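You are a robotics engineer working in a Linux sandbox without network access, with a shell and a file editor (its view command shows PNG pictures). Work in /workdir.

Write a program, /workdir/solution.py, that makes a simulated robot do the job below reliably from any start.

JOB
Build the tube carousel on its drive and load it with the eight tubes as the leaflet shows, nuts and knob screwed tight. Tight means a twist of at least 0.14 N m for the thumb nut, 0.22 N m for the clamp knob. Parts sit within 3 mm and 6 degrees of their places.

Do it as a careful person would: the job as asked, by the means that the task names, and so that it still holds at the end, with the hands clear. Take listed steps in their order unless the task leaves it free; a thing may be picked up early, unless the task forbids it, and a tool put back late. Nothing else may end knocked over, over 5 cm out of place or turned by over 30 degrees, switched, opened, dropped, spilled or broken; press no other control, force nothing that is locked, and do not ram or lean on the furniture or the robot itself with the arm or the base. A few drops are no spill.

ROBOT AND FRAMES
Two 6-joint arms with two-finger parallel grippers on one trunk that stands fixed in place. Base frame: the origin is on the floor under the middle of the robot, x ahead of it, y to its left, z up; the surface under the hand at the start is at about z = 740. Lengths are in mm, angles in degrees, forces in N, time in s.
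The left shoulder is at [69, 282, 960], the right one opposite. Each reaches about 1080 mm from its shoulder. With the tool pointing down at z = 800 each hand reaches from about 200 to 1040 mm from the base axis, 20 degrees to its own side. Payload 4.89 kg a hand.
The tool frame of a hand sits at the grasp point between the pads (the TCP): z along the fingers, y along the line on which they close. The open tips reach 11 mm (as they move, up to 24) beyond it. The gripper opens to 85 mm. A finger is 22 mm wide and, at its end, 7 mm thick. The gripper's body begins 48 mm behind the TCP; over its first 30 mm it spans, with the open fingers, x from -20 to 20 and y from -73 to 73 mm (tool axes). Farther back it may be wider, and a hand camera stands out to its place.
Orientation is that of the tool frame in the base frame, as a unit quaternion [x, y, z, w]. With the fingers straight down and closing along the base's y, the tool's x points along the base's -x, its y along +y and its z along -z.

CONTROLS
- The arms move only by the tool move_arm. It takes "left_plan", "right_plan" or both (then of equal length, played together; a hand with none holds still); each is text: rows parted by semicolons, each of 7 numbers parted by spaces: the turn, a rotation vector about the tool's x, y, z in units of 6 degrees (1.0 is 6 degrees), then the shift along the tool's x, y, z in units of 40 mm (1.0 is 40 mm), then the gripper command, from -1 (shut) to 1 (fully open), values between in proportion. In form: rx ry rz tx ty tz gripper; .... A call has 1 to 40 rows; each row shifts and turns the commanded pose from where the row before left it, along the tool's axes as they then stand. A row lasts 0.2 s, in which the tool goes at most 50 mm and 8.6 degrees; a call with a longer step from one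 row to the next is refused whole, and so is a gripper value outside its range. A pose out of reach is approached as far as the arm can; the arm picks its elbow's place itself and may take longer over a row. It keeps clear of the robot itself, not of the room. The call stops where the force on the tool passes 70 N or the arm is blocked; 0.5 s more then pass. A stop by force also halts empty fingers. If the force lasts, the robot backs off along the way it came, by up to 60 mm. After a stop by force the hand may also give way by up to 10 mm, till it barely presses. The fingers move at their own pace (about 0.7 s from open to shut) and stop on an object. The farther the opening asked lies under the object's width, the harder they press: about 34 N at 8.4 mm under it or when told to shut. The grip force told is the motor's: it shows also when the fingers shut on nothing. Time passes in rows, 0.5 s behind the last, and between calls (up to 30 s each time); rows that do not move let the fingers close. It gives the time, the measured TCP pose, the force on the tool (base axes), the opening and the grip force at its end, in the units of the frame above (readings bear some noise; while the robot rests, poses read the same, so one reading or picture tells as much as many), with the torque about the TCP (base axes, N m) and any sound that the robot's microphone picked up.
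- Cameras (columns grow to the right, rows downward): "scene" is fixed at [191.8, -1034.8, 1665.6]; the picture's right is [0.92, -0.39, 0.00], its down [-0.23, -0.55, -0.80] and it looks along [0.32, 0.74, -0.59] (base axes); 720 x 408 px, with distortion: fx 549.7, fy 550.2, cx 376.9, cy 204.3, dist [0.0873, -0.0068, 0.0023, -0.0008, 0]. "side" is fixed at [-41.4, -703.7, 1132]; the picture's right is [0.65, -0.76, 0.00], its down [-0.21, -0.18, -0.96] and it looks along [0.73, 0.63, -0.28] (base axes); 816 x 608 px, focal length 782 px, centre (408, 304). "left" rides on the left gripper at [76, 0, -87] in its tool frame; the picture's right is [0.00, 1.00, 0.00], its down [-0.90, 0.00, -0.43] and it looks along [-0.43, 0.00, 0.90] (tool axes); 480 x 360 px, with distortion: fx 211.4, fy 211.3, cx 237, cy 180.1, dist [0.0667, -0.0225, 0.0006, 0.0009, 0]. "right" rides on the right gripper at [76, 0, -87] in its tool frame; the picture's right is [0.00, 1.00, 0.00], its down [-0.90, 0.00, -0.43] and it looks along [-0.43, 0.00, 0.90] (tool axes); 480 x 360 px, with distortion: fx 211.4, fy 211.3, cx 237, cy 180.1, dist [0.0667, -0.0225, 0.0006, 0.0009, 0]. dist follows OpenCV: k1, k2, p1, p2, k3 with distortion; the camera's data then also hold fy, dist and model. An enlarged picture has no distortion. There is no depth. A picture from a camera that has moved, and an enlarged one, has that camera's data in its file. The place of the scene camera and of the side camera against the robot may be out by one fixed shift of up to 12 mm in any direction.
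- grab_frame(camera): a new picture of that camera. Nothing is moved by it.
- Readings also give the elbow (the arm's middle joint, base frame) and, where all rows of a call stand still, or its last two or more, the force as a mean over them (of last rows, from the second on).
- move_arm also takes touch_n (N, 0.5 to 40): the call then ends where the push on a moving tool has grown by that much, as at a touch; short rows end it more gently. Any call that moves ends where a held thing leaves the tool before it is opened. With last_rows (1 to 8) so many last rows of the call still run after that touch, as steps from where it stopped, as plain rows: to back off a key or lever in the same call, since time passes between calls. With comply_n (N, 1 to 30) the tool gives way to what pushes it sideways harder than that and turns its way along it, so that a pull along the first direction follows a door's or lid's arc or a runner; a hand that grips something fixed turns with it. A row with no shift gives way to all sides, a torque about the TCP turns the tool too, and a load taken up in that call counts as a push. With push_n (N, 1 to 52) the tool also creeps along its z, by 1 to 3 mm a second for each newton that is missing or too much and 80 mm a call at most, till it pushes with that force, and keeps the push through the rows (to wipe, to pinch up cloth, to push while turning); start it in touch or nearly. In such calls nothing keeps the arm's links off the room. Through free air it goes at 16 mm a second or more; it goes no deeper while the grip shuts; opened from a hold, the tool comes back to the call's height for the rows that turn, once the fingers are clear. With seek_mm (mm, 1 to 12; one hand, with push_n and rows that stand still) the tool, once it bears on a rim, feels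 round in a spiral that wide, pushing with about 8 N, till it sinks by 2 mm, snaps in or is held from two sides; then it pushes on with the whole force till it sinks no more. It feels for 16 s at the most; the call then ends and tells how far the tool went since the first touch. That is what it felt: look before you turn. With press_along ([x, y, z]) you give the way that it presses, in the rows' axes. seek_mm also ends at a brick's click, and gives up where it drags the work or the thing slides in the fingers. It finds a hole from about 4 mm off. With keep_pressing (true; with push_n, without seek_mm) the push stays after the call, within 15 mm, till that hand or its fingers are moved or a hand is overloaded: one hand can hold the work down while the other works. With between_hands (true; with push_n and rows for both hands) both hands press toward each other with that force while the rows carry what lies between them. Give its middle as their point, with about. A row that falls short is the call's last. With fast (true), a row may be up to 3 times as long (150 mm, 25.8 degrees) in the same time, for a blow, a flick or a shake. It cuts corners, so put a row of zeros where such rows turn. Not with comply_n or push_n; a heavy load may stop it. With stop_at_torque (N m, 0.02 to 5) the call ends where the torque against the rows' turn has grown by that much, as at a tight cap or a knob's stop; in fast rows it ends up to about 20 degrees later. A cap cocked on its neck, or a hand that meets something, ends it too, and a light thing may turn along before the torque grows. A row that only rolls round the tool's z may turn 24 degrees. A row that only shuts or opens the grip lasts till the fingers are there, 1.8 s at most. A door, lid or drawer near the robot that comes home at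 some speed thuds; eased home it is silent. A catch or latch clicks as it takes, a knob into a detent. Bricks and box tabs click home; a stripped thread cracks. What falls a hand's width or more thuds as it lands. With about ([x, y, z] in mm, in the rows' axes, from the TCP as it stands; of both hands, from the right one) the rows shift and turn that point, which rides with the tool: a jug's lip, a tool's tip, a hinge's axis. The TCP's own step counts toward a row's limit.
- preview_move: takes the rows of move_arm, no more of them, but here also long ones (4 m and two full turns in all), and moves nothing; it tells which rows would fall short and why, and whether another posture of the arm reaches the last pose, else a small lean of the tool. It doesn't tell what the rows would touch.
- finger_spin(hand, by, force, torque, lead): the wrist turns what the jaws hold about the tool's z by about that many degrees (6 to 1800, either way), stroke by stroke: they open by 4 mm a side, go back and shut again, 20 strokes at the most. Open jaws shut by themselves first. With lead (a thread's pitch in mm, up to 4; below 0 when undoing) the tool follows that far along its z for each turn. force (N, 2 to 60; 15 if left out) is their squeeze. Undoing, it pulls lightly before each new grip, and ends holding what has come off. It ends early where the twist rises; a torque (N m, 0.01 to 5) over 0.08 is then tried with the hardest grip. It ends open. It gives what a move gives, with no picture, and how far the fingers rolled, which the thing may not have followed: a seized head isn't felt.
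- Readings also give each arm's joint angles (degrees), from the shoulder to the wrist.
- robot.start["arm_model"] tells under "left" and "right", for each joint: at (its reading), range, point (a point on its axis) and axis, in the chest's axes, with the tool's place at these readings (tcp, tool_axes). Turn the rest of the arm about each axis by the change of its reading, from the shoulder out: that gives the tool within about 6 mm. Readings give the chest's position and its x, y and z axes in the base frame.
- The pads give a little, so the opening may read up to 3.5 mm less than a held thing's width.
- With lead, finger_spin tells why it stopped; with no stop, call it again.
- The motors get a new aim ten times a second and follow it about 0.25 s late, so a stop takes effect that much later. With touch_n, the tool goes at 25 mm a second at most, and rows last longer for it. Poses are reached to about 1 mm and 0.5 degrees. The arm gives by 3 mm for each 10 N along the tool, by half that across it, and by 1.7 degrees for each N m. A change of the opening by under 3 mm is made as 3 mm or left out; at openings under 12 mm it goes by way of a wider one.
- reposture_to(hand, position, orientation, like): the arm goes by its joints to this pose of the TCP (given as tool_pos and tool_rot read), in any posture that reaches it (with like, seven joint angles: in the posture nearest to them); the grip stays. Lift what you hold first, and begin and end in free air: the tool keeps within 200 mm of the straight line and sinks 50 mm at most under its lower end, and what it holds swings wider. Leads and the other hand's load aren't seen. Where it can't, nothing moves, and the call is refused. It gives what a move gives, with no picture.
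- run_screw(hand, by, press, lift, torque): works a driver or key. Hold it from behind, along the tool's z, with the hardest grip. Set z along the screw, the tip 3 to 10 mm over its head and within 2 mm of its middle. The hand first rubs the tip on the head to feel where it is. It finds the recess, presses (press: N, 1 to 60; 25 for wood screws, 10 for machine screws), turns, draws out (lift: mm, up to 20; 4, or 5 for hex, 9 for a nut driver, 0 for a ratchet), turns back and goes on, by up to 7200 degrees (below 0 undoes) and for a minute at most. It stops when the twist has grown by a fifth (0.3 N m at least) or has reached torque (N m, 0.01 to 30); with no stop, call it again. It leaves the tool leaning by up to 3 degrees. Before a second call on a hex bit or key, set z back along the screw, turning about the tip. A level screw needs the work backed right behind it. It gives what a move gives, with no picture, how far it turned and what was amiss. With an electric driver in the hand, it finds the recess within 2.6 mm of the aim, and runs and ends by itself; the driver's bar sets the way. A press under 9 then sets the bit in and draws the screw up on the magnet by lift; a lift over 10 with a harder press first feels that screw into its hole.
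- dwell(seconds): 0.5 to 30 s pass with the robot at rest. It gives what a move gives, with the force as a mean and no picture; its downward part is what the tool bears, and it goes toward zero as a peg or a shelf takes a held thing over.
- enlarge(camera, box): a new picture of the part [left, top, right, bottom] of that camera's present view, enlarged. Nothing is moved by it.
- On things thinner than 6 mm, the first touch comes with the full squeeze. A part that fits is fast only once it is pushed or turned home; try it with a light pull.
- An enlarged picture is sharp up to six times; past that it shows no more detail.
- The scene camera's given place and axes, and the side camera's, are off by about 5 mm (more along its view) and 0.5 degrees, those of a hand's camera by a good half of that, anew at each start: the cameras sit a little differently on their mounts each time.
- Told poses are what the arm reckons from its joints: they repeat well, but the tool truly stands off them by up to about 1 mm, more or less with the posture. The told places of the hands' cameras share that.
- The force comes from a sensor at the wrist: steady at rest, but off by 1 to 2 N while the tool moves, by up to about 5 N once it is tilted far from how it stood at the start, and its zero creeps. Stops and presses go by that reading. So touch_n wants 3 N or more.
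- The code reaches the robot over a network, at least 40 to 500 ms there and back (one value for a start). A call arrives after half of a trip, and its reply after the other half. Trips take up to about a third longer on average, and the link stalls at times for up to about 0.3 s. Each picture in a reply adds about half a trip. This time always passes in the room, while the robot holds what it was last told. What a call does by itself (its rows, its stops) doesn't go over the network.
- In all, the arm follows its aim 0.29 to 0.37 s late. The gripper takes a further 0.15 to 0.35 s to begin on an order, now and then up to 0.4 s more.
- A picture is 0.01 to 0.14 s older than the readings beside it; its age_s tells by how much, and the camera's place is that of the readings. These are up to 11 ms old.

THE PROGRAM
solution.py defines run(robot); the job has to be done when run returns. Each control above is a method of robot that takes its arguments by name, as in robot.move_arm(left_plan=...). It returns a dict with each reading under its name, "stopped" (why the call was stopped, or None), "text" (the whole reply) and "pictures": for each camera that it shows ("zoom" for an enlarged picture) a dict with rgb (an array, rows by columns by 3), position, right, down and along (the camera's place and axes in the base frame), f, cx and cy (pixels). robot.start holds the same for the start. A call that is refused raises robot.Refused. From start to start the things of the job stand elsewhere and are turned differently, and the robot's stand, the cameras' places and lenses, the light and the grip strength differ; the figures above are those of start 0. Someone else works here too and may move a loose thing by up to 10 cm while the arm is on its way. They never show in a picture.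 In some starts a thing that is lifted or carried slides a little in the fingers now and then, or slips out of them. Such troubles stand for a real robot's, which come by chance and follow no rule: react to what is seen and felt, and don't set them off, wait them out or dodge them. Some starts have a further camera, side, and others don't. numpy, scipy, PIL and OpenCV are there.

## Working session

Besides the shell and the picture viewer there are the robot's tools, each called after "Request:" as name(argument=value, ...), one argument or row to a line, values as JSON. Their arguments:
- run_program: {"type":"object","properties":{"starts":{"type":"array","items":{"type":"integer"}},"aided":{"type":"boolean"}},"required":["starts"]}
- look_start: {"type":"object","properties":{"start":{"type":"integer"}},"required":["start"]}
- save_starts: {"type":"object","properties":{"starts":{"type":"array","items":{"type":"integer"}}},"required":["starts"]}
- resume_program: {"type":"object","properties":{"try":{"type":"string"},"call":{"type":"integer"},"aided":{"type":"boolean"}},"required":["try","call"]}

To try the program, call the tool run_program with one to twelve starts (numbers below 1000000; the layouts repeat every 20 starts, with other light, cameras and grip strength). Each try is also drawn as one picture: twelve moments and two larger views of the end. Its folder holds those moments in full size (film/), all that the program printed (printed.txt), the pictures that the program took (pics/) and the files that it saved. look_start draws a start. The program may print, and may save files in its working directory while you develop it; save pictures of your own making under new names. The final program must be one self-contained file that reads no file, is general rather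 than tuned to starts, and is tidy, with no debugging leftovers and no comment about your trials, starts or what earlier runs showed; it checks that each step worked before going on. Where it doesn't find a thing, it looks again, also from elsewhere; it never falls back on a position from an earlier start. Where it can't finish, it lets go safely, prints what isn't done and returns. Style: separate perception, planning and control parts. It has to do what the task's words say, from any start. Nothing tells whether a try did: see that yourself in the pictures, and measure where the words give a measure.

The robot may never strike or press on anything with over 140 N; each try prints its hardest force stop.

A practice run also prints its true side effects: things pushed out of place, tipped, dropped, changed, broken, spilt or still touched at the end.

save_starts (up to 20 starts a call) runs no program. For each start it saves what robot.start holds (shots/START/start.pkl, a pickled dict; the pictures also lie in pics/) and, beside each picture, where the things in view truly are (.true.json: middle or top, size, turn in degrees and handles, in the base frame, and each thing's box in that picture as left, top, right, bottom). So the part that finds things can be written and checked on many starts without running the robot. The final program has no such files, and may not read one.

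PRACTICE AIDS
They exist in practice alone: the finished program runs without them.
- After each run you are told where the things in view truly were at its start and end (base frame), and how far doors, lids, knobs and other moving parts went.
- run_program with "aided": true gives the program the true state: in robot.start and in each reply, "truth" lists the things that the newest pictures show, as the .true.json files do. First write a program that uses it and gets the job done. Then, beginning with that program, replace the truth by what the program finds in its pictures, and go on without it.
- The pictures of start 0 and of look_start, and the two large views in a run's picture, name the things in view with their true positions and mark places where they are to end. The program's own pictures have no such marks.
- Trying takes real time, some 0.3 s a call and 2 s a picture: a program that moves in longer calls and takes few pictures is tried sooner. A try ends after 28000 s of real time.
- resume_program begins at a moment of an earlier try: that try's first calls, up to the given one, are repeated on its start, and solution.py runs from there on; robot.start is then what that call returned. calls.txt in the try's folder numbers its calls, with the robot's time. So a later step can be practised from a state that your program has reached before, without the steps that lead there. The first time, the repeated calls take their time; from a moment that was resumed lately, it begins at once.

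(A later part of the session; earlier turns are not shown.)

View /workdir/view/a.png

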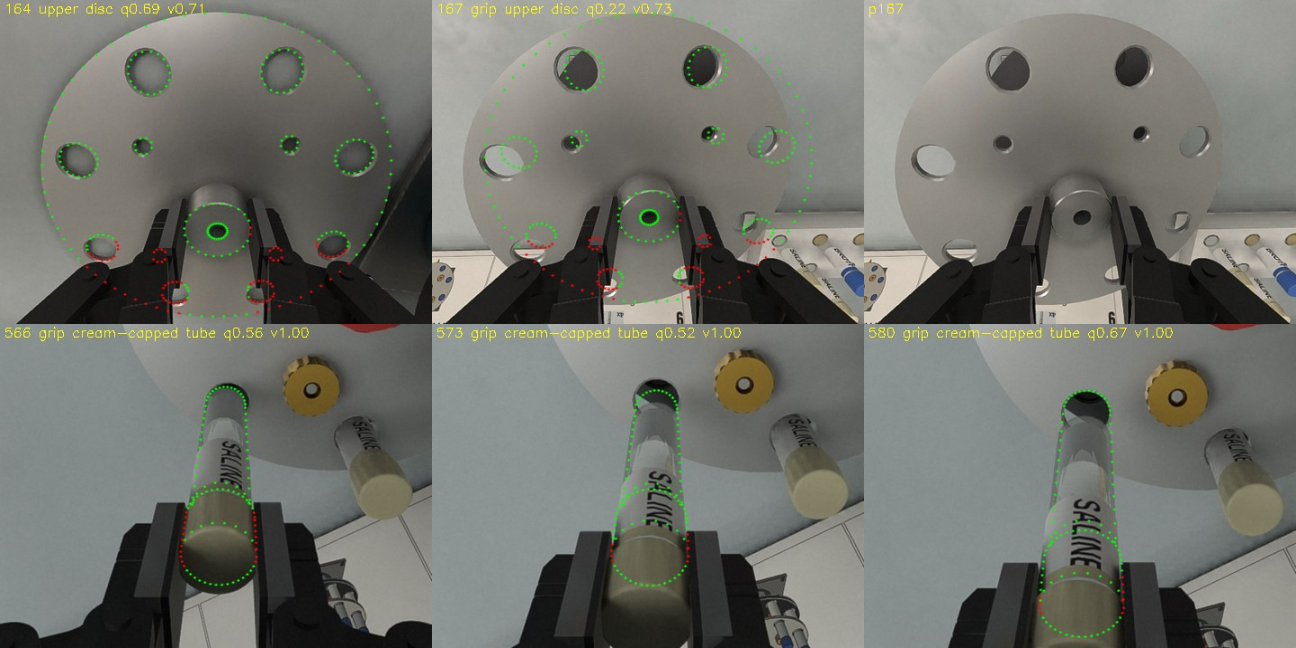

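```bash
cd /workdir && ls && wc -l src/*.py && cat src/45_scout.py
```

```text
build.sh
cal0.pkl
dev_tail.py
devlib.py
dr.sh
e1.py
e2.py
e3.py
e4.py
e5.py
e6.py
e7.py
edit.py
exp.py
explib.py
explib2.py
f.sh
geo.py
grip_others.pkl
grip_tubes.pkl
last.sh
leaf.pkl
mkexp.sh
mont.py
o1.txt
o2.txt
ov.py
pics
runs
shots
solution.py
src
src_v1
src_v2
src_v3
start0
t10.py
t11.py
t12.py
t13.py
t14.py
t15.py
t16.py
t17.py
t18.py
t19.py
t2.py
t20.py
t21.py
t22.py
t23.py
t24.py
t25.py
t26.py
t27.py
t28.py
t29.py
t3.py
t30.py
t31.py
t31lib.py
t32.py
t33.py
t34.py
t35.py
t36.py
t37.py
t38.py
t4.py
t5.py
t6.py
t7.py
t8.py
t9.py
t_col.py
t_geo.py
tr.py
view
x_disc.py
x_drop.py
x_fall.py
  182 src/00_geometry.py
  121 src/05_things.py
   55 src/07_body.py
  222 src/10_edges.py
  371 src/20_shapes.py
  440 src/30_planning.py
  169 src/40_control.py
  178 src/45_scout.py
  259 src/50_job.py
 1997 total
# ======================================================================================
# LOOKING ROUND: where the hands go to see, and what is concluded
# ======================================================================================

OVERVIEWS = ((620, 20, 1060), (520, 200, 1100), (520, -60, 1100), (680, 120, 1100))
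STATIONS = {"left": ((170, 330), (0, 320), (-240, 300), (-100, 30), (-330, 60)),    # ahead of and beside the drive
            "right": ((0, -280), (-240, -280), (170, -330), (60, -30), (-100, -600))}
STATION_LEVEL = 1080.0
CALIBRATION = ((0, 1040), (110, 915), (0, 915), (-110, 915))                # the tool's yaw and level


class Scout:
    """Finds the things of the job with the hands' cameras, and keeps the bench's record of them true."""

    def __init__(self, hands, bench):
        self.hands, self.bench = hands, bench
        self.active = hands["left"]

    def engage(self, side):
        """The hand of that side, once the other one is out of its way."""
        for hand in self.hands.values():
            if hand.side != side:
                hand.wait_aside()
        self.active = self.hands[side]
        return self.active

    def take_stock(self):
        for side in ("right", "left"):
            self.hands[side].wait_aside()
            self.hands[side].look()
        self.find_fixtures(self.engage("left"))
        for side in SIDES:
            hand = self.engage(side)
            self.calibrate_hand(hand)
            if side == "left":
                self.find_fixtures(hand)
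                self.find_tubes(hand)
            for station in STATIONS[side][:3]:
                if not self.bench.complete():
                    self.scan_from(side, station)
        self.search(self.bench.complete)

    def find_fixtures(self, hand):
        bench = self.bench
        for place in OVERVIEWS:
            hand.travel(Pose(place, pointing_down()), WIDE_OPEN)
            view = hand.look()
            drive, rack = find_drive(view), find_rack(view)
            if drive and rack and drive.holds(0.4) and rack.holds(0.25, 0.4):
                leaflet = find_leaflet(view, drive.pose)
                if leaflet.holds(0.3, 0.2):
                    bench.drive = bench.carousel = hand.drive or drive.pose
                    bench.rack, bench.leaflet = Pose(rack.pose.p, bench.drive.R), leaflet.pose
                    return
        raise Impasse("the drive, the rack and the leaflet aren't to be seen")

    def calibrate_hand(self, hand):
        """Learns from the drive's four screws how the camera sits on the hand, and where the drive is."""
        drive = self.bench.drive
        for share in (1, 0.75, 1.2):
            seen = []
            for yaw, level in CALIBRATION:
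                hand.travel(Pose(at_height(drive.p, level), pointing_down(share * yaw)), WIDE_OPEN)
                for number, screw in enumerate(drive.apply(SCREWS)):
                    view = hand.look(screw + 12 * heading([45, 135, 225, 315]))
                    sighting = locate(view, screw_shape, Pose(screw), 9)
                    if sighting.holds(0.4, 0.9):
                        seen.append((view, number, sighting.pose.p))
            if len(seen) >= 9:
                mount, found, error = calibrate(seen, drive)
                if error < 0.5:
                    hand.mount, hand.drive = mount, found
                    return
        raise Impasse(f"the {hand.side} camera can't be aligned on the drive's screws")

    def find_tubes(self, hand):
        bench = self.bench
        hand.travel(Pose(at_height(bench.rack.p, 1020), pointing_down()), WIDE_OPEN)
        view = hand.look(bench.rack.apply(box((-55, -110, 35), (55, 110, 105)).hull()))
        bench.rack = Pose(locate(view, rack_shape, bench.rack, 8).pose.p, bench.rack.R)
        for place in bench.rack.apply(RACK_PLACES):
            kind = max(TUBES, key=lambda kind: colour_share(view, kind, Pose(place)))
            if colour_share(view, kind, Pose(place)) > 0.4:
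                bench.loose.append(Part(kind, Pose(place)))

    def scan_from(self, side, station, yaw=0.0):
        place = Pose(at_height(self.bench.drive.apply((*station, 0)), STATION_LEVEL), pointing_down(yaw))
        with suppress(Setback):
            hand = self.engage(side)
            hand.travel(way_out(side, place, STATION_LEVEL), WIDE_OPEN)
            self.scan(hand)

    def scan(self, hand):
        """Strikes from the record the loose parts that have gone from view, and enters new ones."""
        bench = self.bench
        view = hand.look()
        for part in list(bench.loose):
            view.solids = bench.solids(without=part) + hand.solids()
            if (view.sees(part.solids()[0].grown(-1).hull()).all() and colour_share(view, part.kind, part.pose) < 0.3
                    and not self.sight(hand, part, 6)):
                bench.loose.remove(part)
        for spot in bench.open_spots[bench.due] if bench.missing(bench.due) > 0 else ():
            if view.shows(view.project(bench.seat(bench.due, spot).p)):
                self.enter(self.find_on_post(hand, bench.due, spot, 0.6))
        view.solids = bench.solids() + hand.solids()
        missing = [kind for kind in STEPS if bench.missing(kind) > 0]
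        for kinds, spots in candidates(view, missing, bench.due, bench.drive):
            for spot in filter(bench.holds, spots[:8]):
                reach = max(max(kind.radius, kind.height) for kind in kinds) + 18
                region = cylinder(reach, TABLE, spot[2] + max(kind.height for kind in kinds), spot)
                self.enter(recognise(hand.look(region.hull(), bench.solids()), spot, kinds))
            view.solids = bench.solids() + hand.solids()

    def enter(self, part):
        """Enters a part as a loose one, unless it is one that is known already."""
        bench = self.bench
        if part and bench.open_spots[part.kind] and all(
                other.solids()[0].distance(part.body) > 2 for other in bench.loose + bench.fitted):
            bench.loose.append(part)

    def search(self, found):
        """Looks the bench over, from more and more sides, until found() holds."""
        for yaw in (0, 70, -70):
            for side in sorted(SIDES, key=lambda side: side != self.active.side):
                place = self.bench.drive.local(self.hands[side].pose.p)
                for station in sorted(STATIONS[side], key=lambda station: flat_distance(station, place)):
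                    if found():
                        return
                    self.scan_from(side, station, yaw)

    def view_of(self, hand, points, reach, part):
        """A picture of the points and their surroundings, in which all that is known but the part may hide things."""
        load = Part(hand.load.kind, hand.held_pose).solids() if hand.load else []
        return hand.look(np.concatenate([points + reach * way for way in (X, -X, Y, -Y)]),
                         self.bench.solids(without=part) + load)

    def sight(self, hand, part, reach, afresh=False):
        """Measures anew where the part is and, afresh, which way up. Tells whether it was found within reach."""
        view = self.view_of(hand, part.hull(), reach, part)
        sightings = [track(view, part, reach)] + (sightings_near(view, part.body, part.kind) if afresh else [])
        sightings = [sighting for sighting in sightings if is_part(view, part.kind, sighting)]
        if sightings:
            part.pose = max(sightings, key=lambda sighting: sighting.evidence).pose
        return bool(sightings)

    def sight_load(self, hand):
        """Measures anew how the held part sits in the fingers."""
        kind = hand.load.kind
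        points = Part(kind, hand.held_pose).hull()
        swung = 0.2 * kind.height * hand.pose.R[:, 0]
        view = hand.look(np.concatenate([points + 4 * Z, points - 16 * Z + swung]))
        sighting = locate_in_grip(view, kind, hand.held_pose)
        if not sighting.holds(0.3, 0.3):
            raise Setback(f"the {kind.name} isn't in the fingers as it should be")
        hand.load.pose = hand.pose.inverse() @ sighting.pose

    def find_on_post(self, hand, kind, spot, quality, expected=None):
        """The part of the kind that shows at this spot of the carousel, seated or caught higher up, or None."""
        seat, span = self.bench.seat(kind, spot), kind.entry - kind.seat
        points = Part(kind, seat).hull()
        view = self.view_of(hand, np.concatenate([points, points + span * Z]), 4, expected)
        sighting = locate_on_post(view, kind, seat, span)
        return Part(kind, sighting.pose) if is_part(view, kind, sighting) and sighting.holds(quality, 0.4) else None

    def measure_carousel(self, hand):
        """Brings the carousel's frame up to date, by its uppermost disc if that is seen to be within its play."""
        centre, twist = hand.drive.p, 0.0
        for disc in [part for part in self.bench.fitted if part.kind.period][-1:]:
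            former = disc.pose
            if not (hand.load and hand.load.kind.period) and self.sight(hand, disc, 2):
                if flat_distance(disc.pose.p, centre) < 2.5 and abs(wrap(disc.pose.yaw - hand.drive.yaw, 90)) < 6:
                    centre = disc.pose.p
                else:
                    disc.pose = former
            twist = wrap(disc.pose.yaw - hand.drive.yaw, 90)
        self.bench.carousel = upright(at_height(centre, TABLE), hand.drive.yaw + twist)
```

```bash
cd /workdir && cat src/50_job.py
```

```text
# ======================================================================================
# THE JOB
# ======================================================================================

SPARE_ROUNDS = 20           # for each step of the leaflet, beyond one for each part


class Job:
    def __init__(self, robot):
        self.bench = Bench()
        self.hands = {side: Hand(robot, side, self.bench) for side in SIDES}
        self.scout = Scout(self.hands, self.bench)

    def carry_out(self):
        self.scout.take_stock()
        for kind in STEPS:
            if kind.period:
                self.clear_footprint()
            if kind is KNOB:
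                self.attempt(self.straighten_carousel, self.scout.active)
            for _ in range(len(STEPS[kind]) + SPARE_ROUNDS):
                if self.bench.due is kind:
                    self.attempt(self.advance, kind)
            if self.bench.due is kind:
                raise Impasse(f"the {kind.name} doesn't get fitted")

    def attempt(self, action, *arguments):
        try:
            action(*arguments)
        except Setback as trouble:
            print(f"Setback: {trouble}.")
            self.regroup()

    def regroup(self):
        """Gets the hand empty and clear, and finds out how things lie now."""
        hand = self.scout.active
        self.empty(hand)
        with suppress(Setback):
            hand.travel(hand.pose, WIDE_OPEN)
            self.scout.measure_carousel(hand)
            self.scout.scan(hand)
        if not self.bench.complete():
            self.scout.scan_from(hand.side, self.bench.drive.local(hand.pose.p)[:2])
        self.scout.search(self.bench.complete)

    def empty(self, hand):
        """Takes the hand out of where it is, and has it set down what it still holds: at a roomy place if it can."""
        for _ in range(2):
            with suppress(Setback):
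                hand.back_off()
                berth = hand.load and plan_unloading(self.bench, hand.side, Part(hand.load.kind, hand.held_pose),
                                                     hand.load.pose.inverse())
                if berth:
                    self.set_down(hand, berth)
            if not hand.load:
                return
        with suppress(Setback):
            hand.feel((hand.pose.shifted((TABLE - hand.held_pose.p[2]) * Z), 4), force=5)
            hand.release()
        hand.back_off()

    def clear_footprint(self):
        """Moves aside the parts that the next disc would overhang."""
        tried = []
        while len(tried) < SPARE_ROUNDS:
            part = next((part for part in awkward_parts(self.bench) if part not in tried), None)
            if part is None:
                return
            tried.append(part)
            plan = plan_rearrangement(self.bench, part)
            if plan:
                self.attempt(self.transfer, plan)

    def advance(self, kind):
        """Takes one part of the kind a step nearer to being fitted; those that were found last go first."""
        bench = self.bench
        self.scout.search(lambda: bench.stock(kind))
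        parts = bench.stock(kind)[::-1]
        if not parts:
            raise Impasse(f"no {kind.name} is to be seen")
        for part in parts:
            if bench.spot_under(part) is not None:
                return self.finish(self.scout.active, part, bench.spot_under(part))
        plan = plan_advance(bench, parts)
        if plan is None:
            bench.loose = [part for part in bench.loose if part not in parts]
            raise Setback(f"the {kind.name} can't be got at as it seems to lie")
        return self.transfer(plan)

    def transfer(self, plan):
        hand = self.scout.engage(plan.side)
        self.pick(hand, plan)
        if plan.berth.spot is None:
            self.set_down(hand, plan.berth)
        else:
            self.finish(hand, self.put(hand, plan.berth), plan.berth.spot)

    def inspect(self, hand, part):
        """Makes sure from close by where a loose part is, and how it lies."""
        if not self.scout.sight(hand, part, 8, afresh=part.kind.thread or part.kind.period or not part.standing):
            self.bench.loose.remove(part)
            raise Setback(f"the {part.kind.name} isn't where it was thought to be")

    def pick(self, hand, plan):
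        part, kind = plan.part, plan.part.kind
        hand.travel((plan.frame @ plan.hold.grip).shifted(plan.lift), plan.opening)
        self.inspect(hand, part)
        part.pose = min(part.frames(), key=lambda frame: np.linalg.norm(frame.turn_to(plan.frame)))
        if np.linalg.norm(part.pose.turn_to(plan.frame)) > 18:
            raise Setback(f"the {kind.name} lies otherwise than was thought")
        tool = part.pose @ plan.hold.grip
        part.tried.append(tool)
        touched = hand.feel((tool.shifted(0.85 * plan.lift), 5), (tool.shifted(0.1 * plan.lift), 5), (tool, 2))
        if touched and np.linalg.norm(hand.pose.p - tool.p) > 8:
            raise Setback(f"the fingers met something on their way to the {kind.name}")
        hand.grip(kind, kind.squeeze, plan.hold.widths)
        if part.standing:
            self.scout.sight(hand, part, 3)
        self.bench.loose.remove(part)
        hand.load = Part(kind, hand.pose.inverse() @ part.pose)
        self.draw_out(hand, part, plan.lift)

    def draw_out(self, hand, part, lift):
        """Lifts the gripped part clear, by feel: a disc may hang on a post. A tube is first righted in its hole."""
        hole = self.bench.hole_round(part)
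        freed = hand.pose if hole is None else hand.pose.shifted(at_height(hole - part.pose.p, 4))
        if hand.feel((freed, 2), (freed.shifted(45 * Z if part.kind.period else lift), 5), force=25):
            hand.release()
            raise Setback(f"the {part.kind.name} doesn't come free")

    def let_go(self, hand, berth):
        """Opens the fingers, enters the part as lying in the berth, and takes the hand up from it."""
        part = Part(hand.load.kind, berth.pose)
        hand.release()
        self.bench.loose.append(part)
        hand.move(hand.pose.shifted(max(berth.entry + HOVER - berth.pose.p[2], 45) * Z))
        return part

    def set_down(self, hand, berth):
        """Lowers the held part onto the table by touch, and looks how it has come to rest."""
        grip = hand.load.pose.inverse()
        hand.travel(berth.at(berth.entry + HOVER) @ grip)
        hand.feel((berth.at(berth.entry - 3) @ grip, 2), force=5)
        part = self.let_go(hand, berth)
        hand.travel(Pose(part.body + 130 * Z, pointing_down()), WIDE_OPEN)
        self.inspect(hand, part)

    def put(self, hand, berth):
        """Brings the held part to its berth on the carousel and lets it go there."""
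        kind = hand.load.kind
        hand.travel(berth.at(berth.entry + HOVER) @ hand.load.pose.inverse())
        for twist in (0, 0, 1.2, -1.2) if kind.period else (0, 0, 0):
            self.scout.sight_load(hand)
            self.scout.measure_carousel(hand)
            berth = berth.within(self.bench.carousel, kind)
            if self.lower(hand, replace(berth, pose=berth.pose @ Pose(R=turn(Z, twist)))):
                return self.let_go(hand, berth)
            hand.feel((hand.pose.shifted((berth.entry + HOVER - hand.held_pose.p[2]) * Z), 5), force=25)
        raise Setback(f"the {kind.name} doesn't go into its place")

    def lower(self, hand, berth):
        """Lowers the held part by touch, and tells whether it got all the way down."""
        kind, grip, rest = hand.load.kind, hand.load.pose.inverse(), berth.pose.p[2]
        end = rest if kind.glide else rest - 3
        legs = [(berth.entry - 3, 2), *[(rest + 4, 5)] * int(rest + 4 < berth.entry - 3), (end, 1.5)]

        def sink(line):
            hand.feel(*((line.at(level) @ grip, step) for level, step in legs if level < hand.held_pose.p[2]))
            return hand.held_pose.p[2] < rest + kind.snag / 2

        hand.move(berth.at(berth.entry + 5) @ grip)
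        if sink(berth):
            return True
        blocked_at = hand.held_pose.p[2]
        hand.seek()
        found = hand.held_pose.p[2] < blocked_at - 1.5 and flat_distance(hand.held_pose.p, berth.pose.p) < 8
        return found and sink(replace(berth, pose=hand.held_pose))

    def finish(self, hand, part, spot):
        if part.kind.thread:
            self.screw_down(hand, part, self.bench.seat(part.kind, spot).p[2])
        self.confirm(hand, part, spot)

    def screw_down(self, hand, part, seat):
        """Takes the nut or knob afresh, right on its axis, spins it down to the level of its seat and tightens it."""
        kind = part.kind
        to_go = float(np.clip(part.pose.p[2] - seat, 0, kind.thread))
        level = seat + to_go + kind.grip_level + kind.grip_depth
        above = Pose(at_height(part.pose.p, level + 30), pointing_down())
        hand.travel(Pose(above.p, pointing_down(Arm(hand.side, above).bearing + STROKE / 2)),
                    kind.grip_width + JAW_PLAY)
        if not self.scout.sight(hand, part, 3):
            self.bench.loose.remove(part)
            raise Setback(f"the {kind.name} didn't stay on its thread")
        centre = at_height(part.pose.p, level)
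        hand.feel((Pose(centre, hand.pose.R), 4))
        hand.spin_down(kind, centre, int((360 * to_go / kind.pitch - 200) / STROKE))
        hand.roll(Arm(hand.side, hand.pose).roll)
        tight = hand.tighten(kind)
        part.pose = Pose(at_height(part.pose.p, seat), part.pose.R)
        hand.move(hand.pose.shifted(45 * Z))
        if not tight:
            raise Setback(f"the {kind.name} doesn't get tight")

    def straighten_carousel(self, hand):
        """Turns the carousel, which the nuts drag round within its play, back into line with the drive."""
        kind = UPPER_DISC
        for _ in range(3):
            if abs(wrap(self.bench.carousel.yaw - hand.drive.yaw)) < 1:
                return
            hub = Pose((kind.seat + kind.grip_level + kind.grip_depth) * Z, pointing_down())
            hand.travel((self.bench.carousel @ hub).shifted(45 * Z), kind.grip_width + JAW_PLAY)
            self.scout.measure_carousel(hand)
            hand.feel((self.bench.carousel @ hub, 4))
            hand.grip(kind, 5)
            hand.roll(wrap(self.bench.carousel.yaw - hand.drive.yaw), stop_at_torque=0.5)
            hand.set_jaws(kind.grip_width + JAW_PLAY)
            hand.move(hand.pose.shifted(45 * Z))
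            self.scout.measure_carousel(hand)

    def confirm(self, hand, part, spot):
        """Checks by eye, from further sides if need be, that the part is on its seat, and enters it as fitted."""
        bench, kind = self.bench, part.kind
        above = at_height(part.pose.p, TABLE + max(kind.seat + kind.height, SHAFT_TOP) + 70)
        found = None
        for yaw in (None, 50, -50):
            if yaw:
                hand.travel(Pose(above, pointing_down(yaw)), WIDE_OPEN)
            self.scout.measure_carousel(hand)
            found = self.scout.find_on_post(hand, kind, spot, 0.45, part) or found
            if found:
                part.pose, seat = found.pose, bench.seat(kind, spot)
                if flat_distance(part.pose.p, seat.p) < 3 and abs(part.pose.p[2] - seat.p[2]) < 4:
                    part.pose = Pose(at_height(part.pose.p, seat.p[2]), part.pose.R)
                    return bench.enter_as_fitted(part, spot)
        if not found:
            bench.loose.remove(part)
        raise Setback(f"the {kind.name} doesn't sit in its place")

    def stand_down(self):
        """Lets go safely, and takes both hands clear."""
        for hand in self.hands.values():
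            with suppress(Setback):
                if hand.load:
                    self.empty(hand)
                hand.wait_aside()

    def undone(self):
        return ", ".join(f"{len(spots)} x {kind.name}" for kind, spots in self.bench.open_spots.items() if spots)


def run(robot):
    job = Job(robot)
    try:
        job.carry_out()
        print("The carousel is built, tightened and loaded.")
    except Exception as trouble:        # whatever it is, the hands are to let go safely
        print(f"Stopped: {trouble}. Not fitted: {job.undone()}.")
    job.stand_down()
```

```bash
cd /workdir && cat src/20_shapes.py
```

```text
# ======================================================================================
# PERCEPTION: how the things look, and where they are
# ======================================================================================

COLOURS = {                             # ranges of hue and of saturation, change toward a grey background
    "red": ((-18, 10), (0.40, 1), unit([-2, 1, 1])),
    "orange": ((10, 30), (0.42, 1), unit([-1, 0, 1])),
    "brass": ((31, 68), (0.22, 1), unit([-2, -1, 3])),
    "cream": ((26, 66), (0.13, 0.42), ANY),
    "teal": ((165, 208), (0.28, 1), unit([2, -1, -1])),
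    "blue": ((208, 242), (0.32, 1), unit([2, 1, -3])),
}
TUBE_PROFILE = ((9.15, 84.3, 99.6), (8.0, 0.5, 78.3))
PROFILES = {                            # radius and levels of a round part's coloured body, and of what is below it
    RING: ((21.9, 0.6, 11.8),), SPACER: ((9.0, 0.5, 39.6),), NUT: ((10.6, 4.2, 14.0), (6.9, 0.1, 4.0)),
    KNOB: ((19.5, 8.2, 22.0), (11.0, 0.3, 8.0)), BLUE_TUBE: TUBE_PROFILE, CREAM_TUBE: TUBE_PROFILE}
BORES = {RING: (9.0, 9.0), SPACER: (4.0, 4.0), NUT: (3.7, 3.3), KNOB: (4.25, 0.0)}       # below and above


def table_colour(rgb):
    """The table's colour in a picture whose upper middle shows little else."""
    rows, columns = rgb.shape[:2]
    return np.median(rgb[rows // 9:rows // 2, columns // 4:3 * columns // 4].reshape(-1, 3), 0)


def has_colour(rgb, colour):
    """Which of these balanced pixels (rows by columns by 3) are of the colour."""
    hue, saturation, value = np.moveaxis(cv2.cvtColor(rgb, cv2.COLOR_RGB2HSV), -1, 0)
    if colour in ("black", "grey"):
        return (saturation < 0.3) & ((value < 0.62) == (colour == "black"))
    (low, high), (least, most), _ = COLOURS[colour]
    return ((hue - low) % 360 <= high - low) & (least < saturation) & (saturation <= most) & (value > 0.25)


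def part_shape(kind):
    """The function that gives a part's outline as seen from a point, both in the part's frame."""
    def round_part(eye):
        body, *below = PROFILES[kind]
        pieces = [barrel(eye, *body, COLOURS[kind.colour][2]), *(barrel(eye, *b, count=32) for b in below)]
        for bore, level in zip(BORES.get(kind, ()), (0, kind.height)):
            if bore:
                pieces.append(circle(level * Z, bore, ANY, 14))
        outline = joined(*pieces)
        hidden = [cylinder(*piece).grown(-0.45).blocks(eye, outline.points) for piece in PROFILES[kind]]
        return outline.only(~np.any(hidden, 0))

    def lower_disc(eye):
        return joined(rims(eye, (0, 0), 90, 0.5, 7.7, BRIGHTER, 72), circle(48 * Z, 15.6, DARKER, 32),
                      polygon(at_height((0, 0), 48) + 8.84 * heading([45, 135, 225, 315]), BRIGHTER, 5),
                      *(circle(p + 8 * Z, 9.5, ANY, 14) for p in POCKETS),
                      *(flanks(eye, s, 3, 53, 62, DARKER, 5) for s in STUDS))

    def upper_disc(eye):
        return joined(rims(eye, (0, 0), 90, 0.3, 3.7, ANY, 72), circle(22 * Z, 15.7), circle(22 * Z, 4.6),
                      *(rims(eye, p, 8.5, 0, 3, ANY, 18) for p in POCKETS),
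                      *(rims(eye, s, 3.7, 0, 3, ANY, 8) for s in STUDS))

    return {LOWER_DISC: lower_disc, UPPER_DISC: upper_disc}.get(kind, round_part)


def held_tube_shape(eye):
    """The arcs across a held tube, whose cap is in the fingers' shade. Its clear glass hardly shows, and counts for
    little: a hole behind it looks much like its bottom."""
    arcs = joined(near_rim(eye, (0, 0), 9.15, 99.6, eye[2] <= 99.6, BRIGHTER, 30),
                  near_rim(eye, (0, 0), 8.2, 78.2, True, BRIGHTER, 24), near_rim(eye, (0, 0), 8.1, 49.8),
                  near_rim(eye, (0, 0), 7.4, 0, count=24))
    return joined(arcs.only(np.abs(arcs.outward @ unit(at_height(eye, 0))) > 0.45),
                  flanks(eye, (0, 0), 8.1, 50, 74, ANY, 4))


def disc_rim(eye):
    return circle(0 * Z, 90, ANY, 48)


def drive_shape(eye):
    return joined(rims(eye, (0, 0), 55.5, 26, 30, COLOURS["teal"][2], 48),
                  polygon([(-70, -75, 7), (70, -75, 7), (70, 75, 7), (-70, 75, 7)]),
                  polygon([(-103, 0, 9), (-66.6, 14, 9), (-66.6, -14, 9)], COLOURS["brass"][2]))


def screw_shape(eye):
    return joined(circle(0 * Z, 2.0, BRIGHTER), circle(0 * Z, 4.1))


def rack_shape(eye):
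    return joined(polygon([(-44, -98, 35), (44, -98, 35), (44, 98, 35), (-44, 98, 35)]),
                  *(silhouette(eye, 9.15, 86, 104, ANY, p, 14) for p in RACK_PLACES))


def leaflet_shape(eye):
    return polygon([(0, -210, 0), (303, -210, 0), (303, 210, 0), (0, 210, 0)], DARKER, 40).placed(LEAFLET_SHEET)


@dataclass
class Sighting:
    pose: Pose
    quality: float          # the share of its visible outline that lies on edges
    visible: float          # the share of its outline that is in sight
    points: int = 0         # how many points of the outline are in sight

    def holds(self, quality, visible=0.5):
        return self.quality >= quality and self.visible >= visible

    @property
    def evidence(self):
        return (self.quality - 0.4) * self.points


def best_guesses(view, shape, guesses, reach, directions=(X, Y)):
    """Each guess shifted, within reach along the directions, to where the shape agrees best; the best first."""
    step = max(1.2 * float(view.pixel_size(guesses[0].p)), 0.4, reach / 24)
    ticks = step * np.arange(-np.ceil(reach / step), np.ceil(reach / step) + 1)
    shifts = np.stack(np.meshgrid(*[ticks] * len(directions)), -1).reshape(-1, len(directions)) @ directions
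    outlines = (shape(guess.local(view.camera.p)).placed(guess) for guess in guesses)
    scores = np.array([agreement(view, outline, shifts) for outline in outlines])
    return [guesses[i].shifted(shifts[scores[i].argmax()]) for i in np.argsort(-scores.max(1))]


def refine(view, shape, guess, firmness, frame=None, reach=2.0):
    """Fits the shape from a guess. firmness maps the free ones among the shifts (0 to 2) and the turns
    (3 to 5) of the frame, by default an upright one at the guess, to how firmly each is tied to the guess."""
    frame = frame or Pose(guess.p)
    in_frame, free = frame.inverse() @ guess, np.eye(6)[list(firmness)]
    outline = shape(guess.local(view.camera.p))
    visible = view.sees(guess.apply(outline.points))
    if visible.sum() < 10:
        return Sighting(guess, 0.0, 0.0)
    finest = max(0.5, 1.5 * float(view.pixel_size(guess.p)))
    pose, quality = fit_edges(view, outline.only(visible), lambda p: frame.nudged(p @ free) @ in_frame,
                              list(firmness.values()), np.geomspace(max(reach, finest), finest, 5))
    return Sighting(pose, quality, visible.mean(), visible.sum())


def locate(view, shape, guess, reach, turns=None):
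    """Finds the shape within reach of the guess at the same level; with turns, also turned by any of them."""
    guesses = [Pose(guess.p, turn(Z, angle) @ guess.R) for angle in ((0,) if turns is None else turns)]
    rough = best_guesses(view, shape, guesses, reach)[0]
    return refine(view, shape, rough, {0: 0, 1: 0} if turns is None else {0: 0, 1: 0, 5: 0})


def locate_leaning(view, kind, guesses, reach):
    """Finds a round part that lies or leans much as one of the guesses does, and on the same ground."""
    shape, body, sightings = part_shape(kind), kind.solids[0].pose.p, []
    coarse = view.coarser(1.4 if kind in TUBES else 0.9, guesses[0].p)
    for pose in best_guesses(coarse, shape, guesses, reach)[:10]:
        ground = pose.p[2] - kind.depth(pose.R)
        for near in (3.0, 1.5, 1.0):
            sighting = refine(view, shape, pose, {0: 0, 1: 0, 2: 2, 3: 0.03, 4: 0.03, 5: 0.03},
                              Pose(pose.apply(body)), near)
            axes, ray = sighting.pose.R, sighting.pose.apply(body) - view.camera.p
            if abs(axes[2, 2]) < 0.12:
                axes = leaning(bearing(axes[:, 2]), 90)
            level = ground + kind.depth(axes) + axes[2] @ body
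            pose = Pose(view.camera.p + ray * (level - view.camera.p[2]) / ray[2] - axes @ body, axes)
        sightings.append(replace(sighting, pose=pose))
    return max(sightings, key=lambda sighting: sighting.evidence)


def locate_leaning_disc(view, kind, spot, propped=False):
    """Finds a disc that rests with one edge on the table, at the spot or propped against what stands there:
    first its rim, then the rest. Edge-on it would fit any straight edge, so it has to show its face. Or None."""
    def shows_face(pose):
        return (angle_between(pose.axis, view.camera.p - pose.p) < 65
                and view.sees(pose.apply(disc_rim(view.camera.p).points)).mean() > 0.5)

    shape, guesses, sightings = part_shape(kind), [], []
    for lean in range(6, 67, 6):
        for downhill in np.arange(0, 360, 360 / lean):
            axes, middle = leaning(downhill, lean), spot + propped * 140 * heading(lean)[0] ** 2 * heading(downhill)
            guesses.append(Pose(at_height(middle, TABLE + kind.depth(axes)), axes))
    for pose in list(filter(shows_face, best_guesses(view.coarser(2.5, spot), disc_rim, guesses, 35)))[:12]:
        pose = refine(view, disc_rim, pose, {0: 0, 1: 0, 2: 0.2, 3: 0.1, 4: 0.1}, reach=8).pose
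        spins = [pose @ Pose(R=turn(Z, spin)) for spin in np.arange(0, kind.period, 3.0)]
        pose = best_guesses(view.coarser(1.2, pose.p), shape, spins, 4)[0]
        for near in (4.0, 2.0):
            sighting = refine(view, shape, pose, dict.fromkeys(range(6), 0.02), reach=near)
            pose = sighting.pose
        if shows_face(pose) and sighting.holds(0.45):
            sightings.append(sighting)
    return max(sightings, key=lambda sighting: sighting.evidence, default=None)


def track(view, part, reach):
    """Finds a part within reach of where it was, lying much as it did."""
    kind, pivot = part.kind, Pose(part.body)
    if kind.period or not 12 < part.lean < 168:
        return locate(view, part_shape(kind), part.pose, reach, (-6, -3, 0, 3, 6) if kind.period else None)
    guesses = [upright(pivot.p, angle) @ pivot.inverse() @ part.pose for angle in (-8, 0, 8)]
    return locate_leaning(view, kind, guesses, reach)


def locate_on_post(view, kind, lowest, span):
    """Finds an upright part that sits about at the pose lowest, or up to span above it."""
    shape = part_shape(kind)
    turns = (-4, -2, 0, 2, 4) if kind.period else (0,)
    guesses = [Pose(lowest.p + rise * Z, turn(Z, angle) @ lowest.R)
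               for rise in np.arange(0, span + 2, 3) for angle in turns]
    rough = best_guesses(view, shape, guesses, 1.5)[0]
    return refine(view, shape, rough, {0: 0.5, 1: 0.5, 2: 0.02, 5: 0.05})


def locate_in_grip(view, kind, guess):
    """Finds a held part. It may have slid straight down; only if that doesn't explain the picture has it
    also shifted sideways or swung about the line on which the pads close."""
    shape = held_tube_shape if kind in TUBES else part_shape(kind)
    rough = best_guesses(view, shape, [guess.shifted(-5 * Z)], 10, [Z])[0]
    slid = refine(view, shape, rough, {0: 2, 1: 2, 2: 0.02, 5: 0.05})
    if slid.quality > 0.56:
        return slid
    grip = Pose(guess.apply(kind.grip_level * Z), view.tool.R)
    swings = [(grip.nudged([0, 0, 0, 0, angle, 0]) @ grip.inverse() @ guess).shifted(-2 * Z)
              for angle in np.arange(-18, 19, 1.5)]
    swung = max((refine(view, shape, rough, {0: 0.25, 1: 1, 2: 0.15, 3: 0.5, 4: 0.1, 5: 0.15}, grip)
                 for rough in best_guesses(view.coarser(0.4, grip.p), shape, swings, 4, view.tool.R.T[::2])[:6]),
                key=lambda sighting: sighting.quality)
    return swung if swung.quality > slid.quality + 0.2 else slid


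def colour_share(view, kind, pose):
    """The share of a part's body that shows its colour."""
    if kind.period:
        rings = [(radius, kind.floor) for radius in (45, 70)]
    else:
        radius, low, high = PROFILES[kind][0]
        rings = [(0.72 * radius, level) for level in (low + 2, high - 1)]
    points = pose.apply(np.concatenate([circle(level * Z, radius, count=12).points for radius, level in rings]))
    colours = view.sample(view.smooth, view.project(points))
    glare = (kind.colour == "brass") & (colours[:, 0] > 0.97 * view.smooth.max()) & (colours[:, 0] > 1.25)
    matches = (has_colour(colours[None], kind.colour)[0] | glare)[view.sees(points)]
    return matches.mean() if len(matches) else 0.0


def blobs(view, colour, level, least_area):
    """Where patches of the colour that belong to nothing known would be if they lay at this level; the
    largest first (areas in mm2)."""
    mask = has_colour(view.smooth, colour)
    mask[mask] = view.has_bare_backdrop(np.argwhere(mask)[:, ::-1])
    _, _, stats, centres = cv2.connectedComponentsWithStats(mask.astype(np.uint8))
    points = view.on_level(centres[1:], level)
    areas = stats[1:, cv2.CC_STAT_AREA] * view.pixel_size(points) ** 2
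    return [points[i] for i in np.argsort(-areas)
            if areas[i] > least_area and flat_distance(points[i], view.camera.p) < 600]


def disc_spots(view):
    """Where on the table the rim of a disc may show, the likeliest first."""
    pixels = np.stack(np.meshgrid(*(np.arange(20, n - 20, 1.5) for n in view.size)), -1).reshape(-1, 2)
    centres = view.on_level(pixels, TABLE + 3)
    centres = centres[view.sees(centres)]
    middle = view.on_level(view.centre, TABLE + 3)
    scores = agreement(view, circle(middle, 90, ANY, 36), centres - middle) / 36
    spots = []
    while len(spots) < 3 and scores.max(initial=0) > 0.25:
        spots.append(centres[scores.argmax()])
        scores[np.linalg.norm(centres - spots[-1], axis=1) < 90] = 0
    return [spot for spot in spots if refine(view, disc_rim, Pose(spot), {0: 0, 1: 0}, reach=4).holds(0.35)]


def candidates(view, kinds, fallen, drive):
    """Groups of kinds that look alike from afar, each with the places in line with which one of them may be.
    A part of the kind fallen may have been dropped, and lean against what is on the drive."""
    discs = [kind for kind in kinds if kind.period]
    if discs:
        yield discs, disc_spots(view)
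    aslant = fallen in discs and locate_leaning_disc(view, fallen, drive.p, propped=True)
    if aslant:
        yield [fallen], [aslant.pose.p]
    for colour in dict.fromkeys(kind.colour for kind in kinds if not kind.period):
        yield [kind for kind in STEPS if kind.colour == colour], blobs(view, colour, TABLE + 10, 50)


def attitudes(kind):
    """A spread of axes, other than upright ones, in which a round part may come to rest."""
    pitches = (90, 72, 108, 54) if kind in TUBES else np.arange(22.5, 91 if kind.reversible else 180, 22.5)
    girth = 2 * np.pi * max(kind.radius, kind.height / 2)
    return [leaning(yaw, pitch) for pitch in pitches
            for yaw in np.linspace(0, 360, int(girth * np.sin(np.radians(pitch)) / 3.4), endpoint=False)]


def resting_poses(view, kind, spot, attitudes):
    """The poses in which a round part rests on something with the middle of its body in line with the spot."""
    pixel, poses = view.project(spot), []
    grounds = [(None, TABLE)] + [(solid, solid.top) for solid in view.solids if solid.bears]
    for axes in attitudes:
        body = axes @ kind.solids[0].pose.p
        rise = kind.depth(axes) + body[2]
        for ground, level in grounds:
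            point = view.on_level(pixel, level + rise)
            if (ground is None or ground.distance(at_height(point, level)) < 2) and view.sees(point[None])[0]:
                poses.append(Pose(point - body, axes))
    return poses


def is_part(view, kind, sighting):
    return sighting.holds(0.35, 0.3) and colour_share(view, kind, sighting.pose) > 0.5


def sightings_near(view, spot, kind):
    """The ways in which a part of the kind fits what shows in line with the spot."""
    shape = part_shape(kind)
    if kind.period:
        found = [locate(view, shape, Pose(at_height(spot, TABLE)), 6, np.arange(0, kind.period, 3.0))]
    else:
        level = [turn(Y, pitch) for pitch in ((0, 180) if kind.thread else (0,))]
        found = [locate(view, shape, pose, 12) for pose in resting_poses(view, kind, spot, level)]
    if any(sighting.holds(0.75) for sighting in found):
        return found
    if kind.period:
        tilted = locate_leaning_disc(view, kind, spot)
    else:
        guesses = resting_poses(view, kind, spot, attitudes(kind))
        tilted = guesses and locate_leaning(view, kind, guesses, 5)
    if tilted and abs(tilted.pose.axis[2]) < (0.998 if kind.period else 0.97):
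        found.append(replace(tilted, quality=tilted.quality - 0.08))
    return found


def recognise(view, spot, kinds):
    """The part, of one of these kinds, that shows in line with the spot, or None."""
    if not kinds[0].period:
        patches = [p for p in blobs(view, kinds[0].colour, spot[2], 50) if flat_distance(p, spot) < 25]
        spot = patches[0] if patches else spot
    found = [(sighting.evidence, Part(kind, sighting.pose))
             for kind in kinds for sighting in sightings_near(view, spot, kind)
             if is_part(view, kind, sighting) and sighting.holds(0.35 if kind.period else 0.45, 0.6)]
    return max(found, key=lambda entry: entry[0])[1] if found else None


def find_drive(view):
    sightings = [locate(view, drive_shape, Pose(at_height(p, TABLE)), 12, np.arange(0, 360, 6.0))
                 for p in blobs(view, "teal", TABLE + 28, 3000)[:3]]
    return max(sightings, key=lambda s: s.quality * s.visible, default=None)


def find_rack(view):
    guesses = [Pose(at_height(p - place, TABLE)) for p in blobs(view, "blue", TABLE + 95, 120)[:6]
               for place in RACK_PLACES]
    if not guesses:
        return None
    return locate(view, rack_shape, best_guesses(view, rack_shape, guesses, 8)[0], 3, np.arange(-6, 7, 2.0))


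def find_leaflet(view, drive):
    """The leaflet stands behind the drive and faces the robot."""
    guesses = [upright(drive.p + (170, y, 0), yaw) for y in (-280, -180, -80) for yaw in np.arange(-12, 13, 1.5)]
    rough = best_guesses(view, leaflet_shape, guesses, 70)[0]
    return refine(view, leaflet_shape, rough, {0: 0, 1: 0, 5: 0}, reach=6)


def calibrate(screws, drive):
    """The camera's place on the tool and the drive's pose that best explain where the drive's screws showed.

    screws lists, for each sighting, the view, the screw's number and where the view seemed to show it.
    """
    nominal = screws[0][0].tool.inverse() @ screws[0][0].camera

    def unpack(p):
        return nominal.nudged(p[:6]), drive.nudged([p[6], p[7], 0, 0, 0, p[8]])

    def misses(p):
        mount, pose = unpack(p)
        errors = []
        for view, number, point in screws:
            seen, expected = view.camera.local(point), (view.tool @ mount).local(pose.apply(SCREWS[number]))
            errors.append(expected[:2] - seen[:2] * expected[2] / seen[2])
        return np.concatenate([*errors, 0.2 * p[:6] / (2, 2, 2, 0.25, 0.25, 0.25)])

    result = least_squares(misses, np.zeros(9), loss="soft_l1", f_scale=0.3)
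    return (*unpack(result.x), float(np.median(np.abs(result.fun[:-6]))))
```

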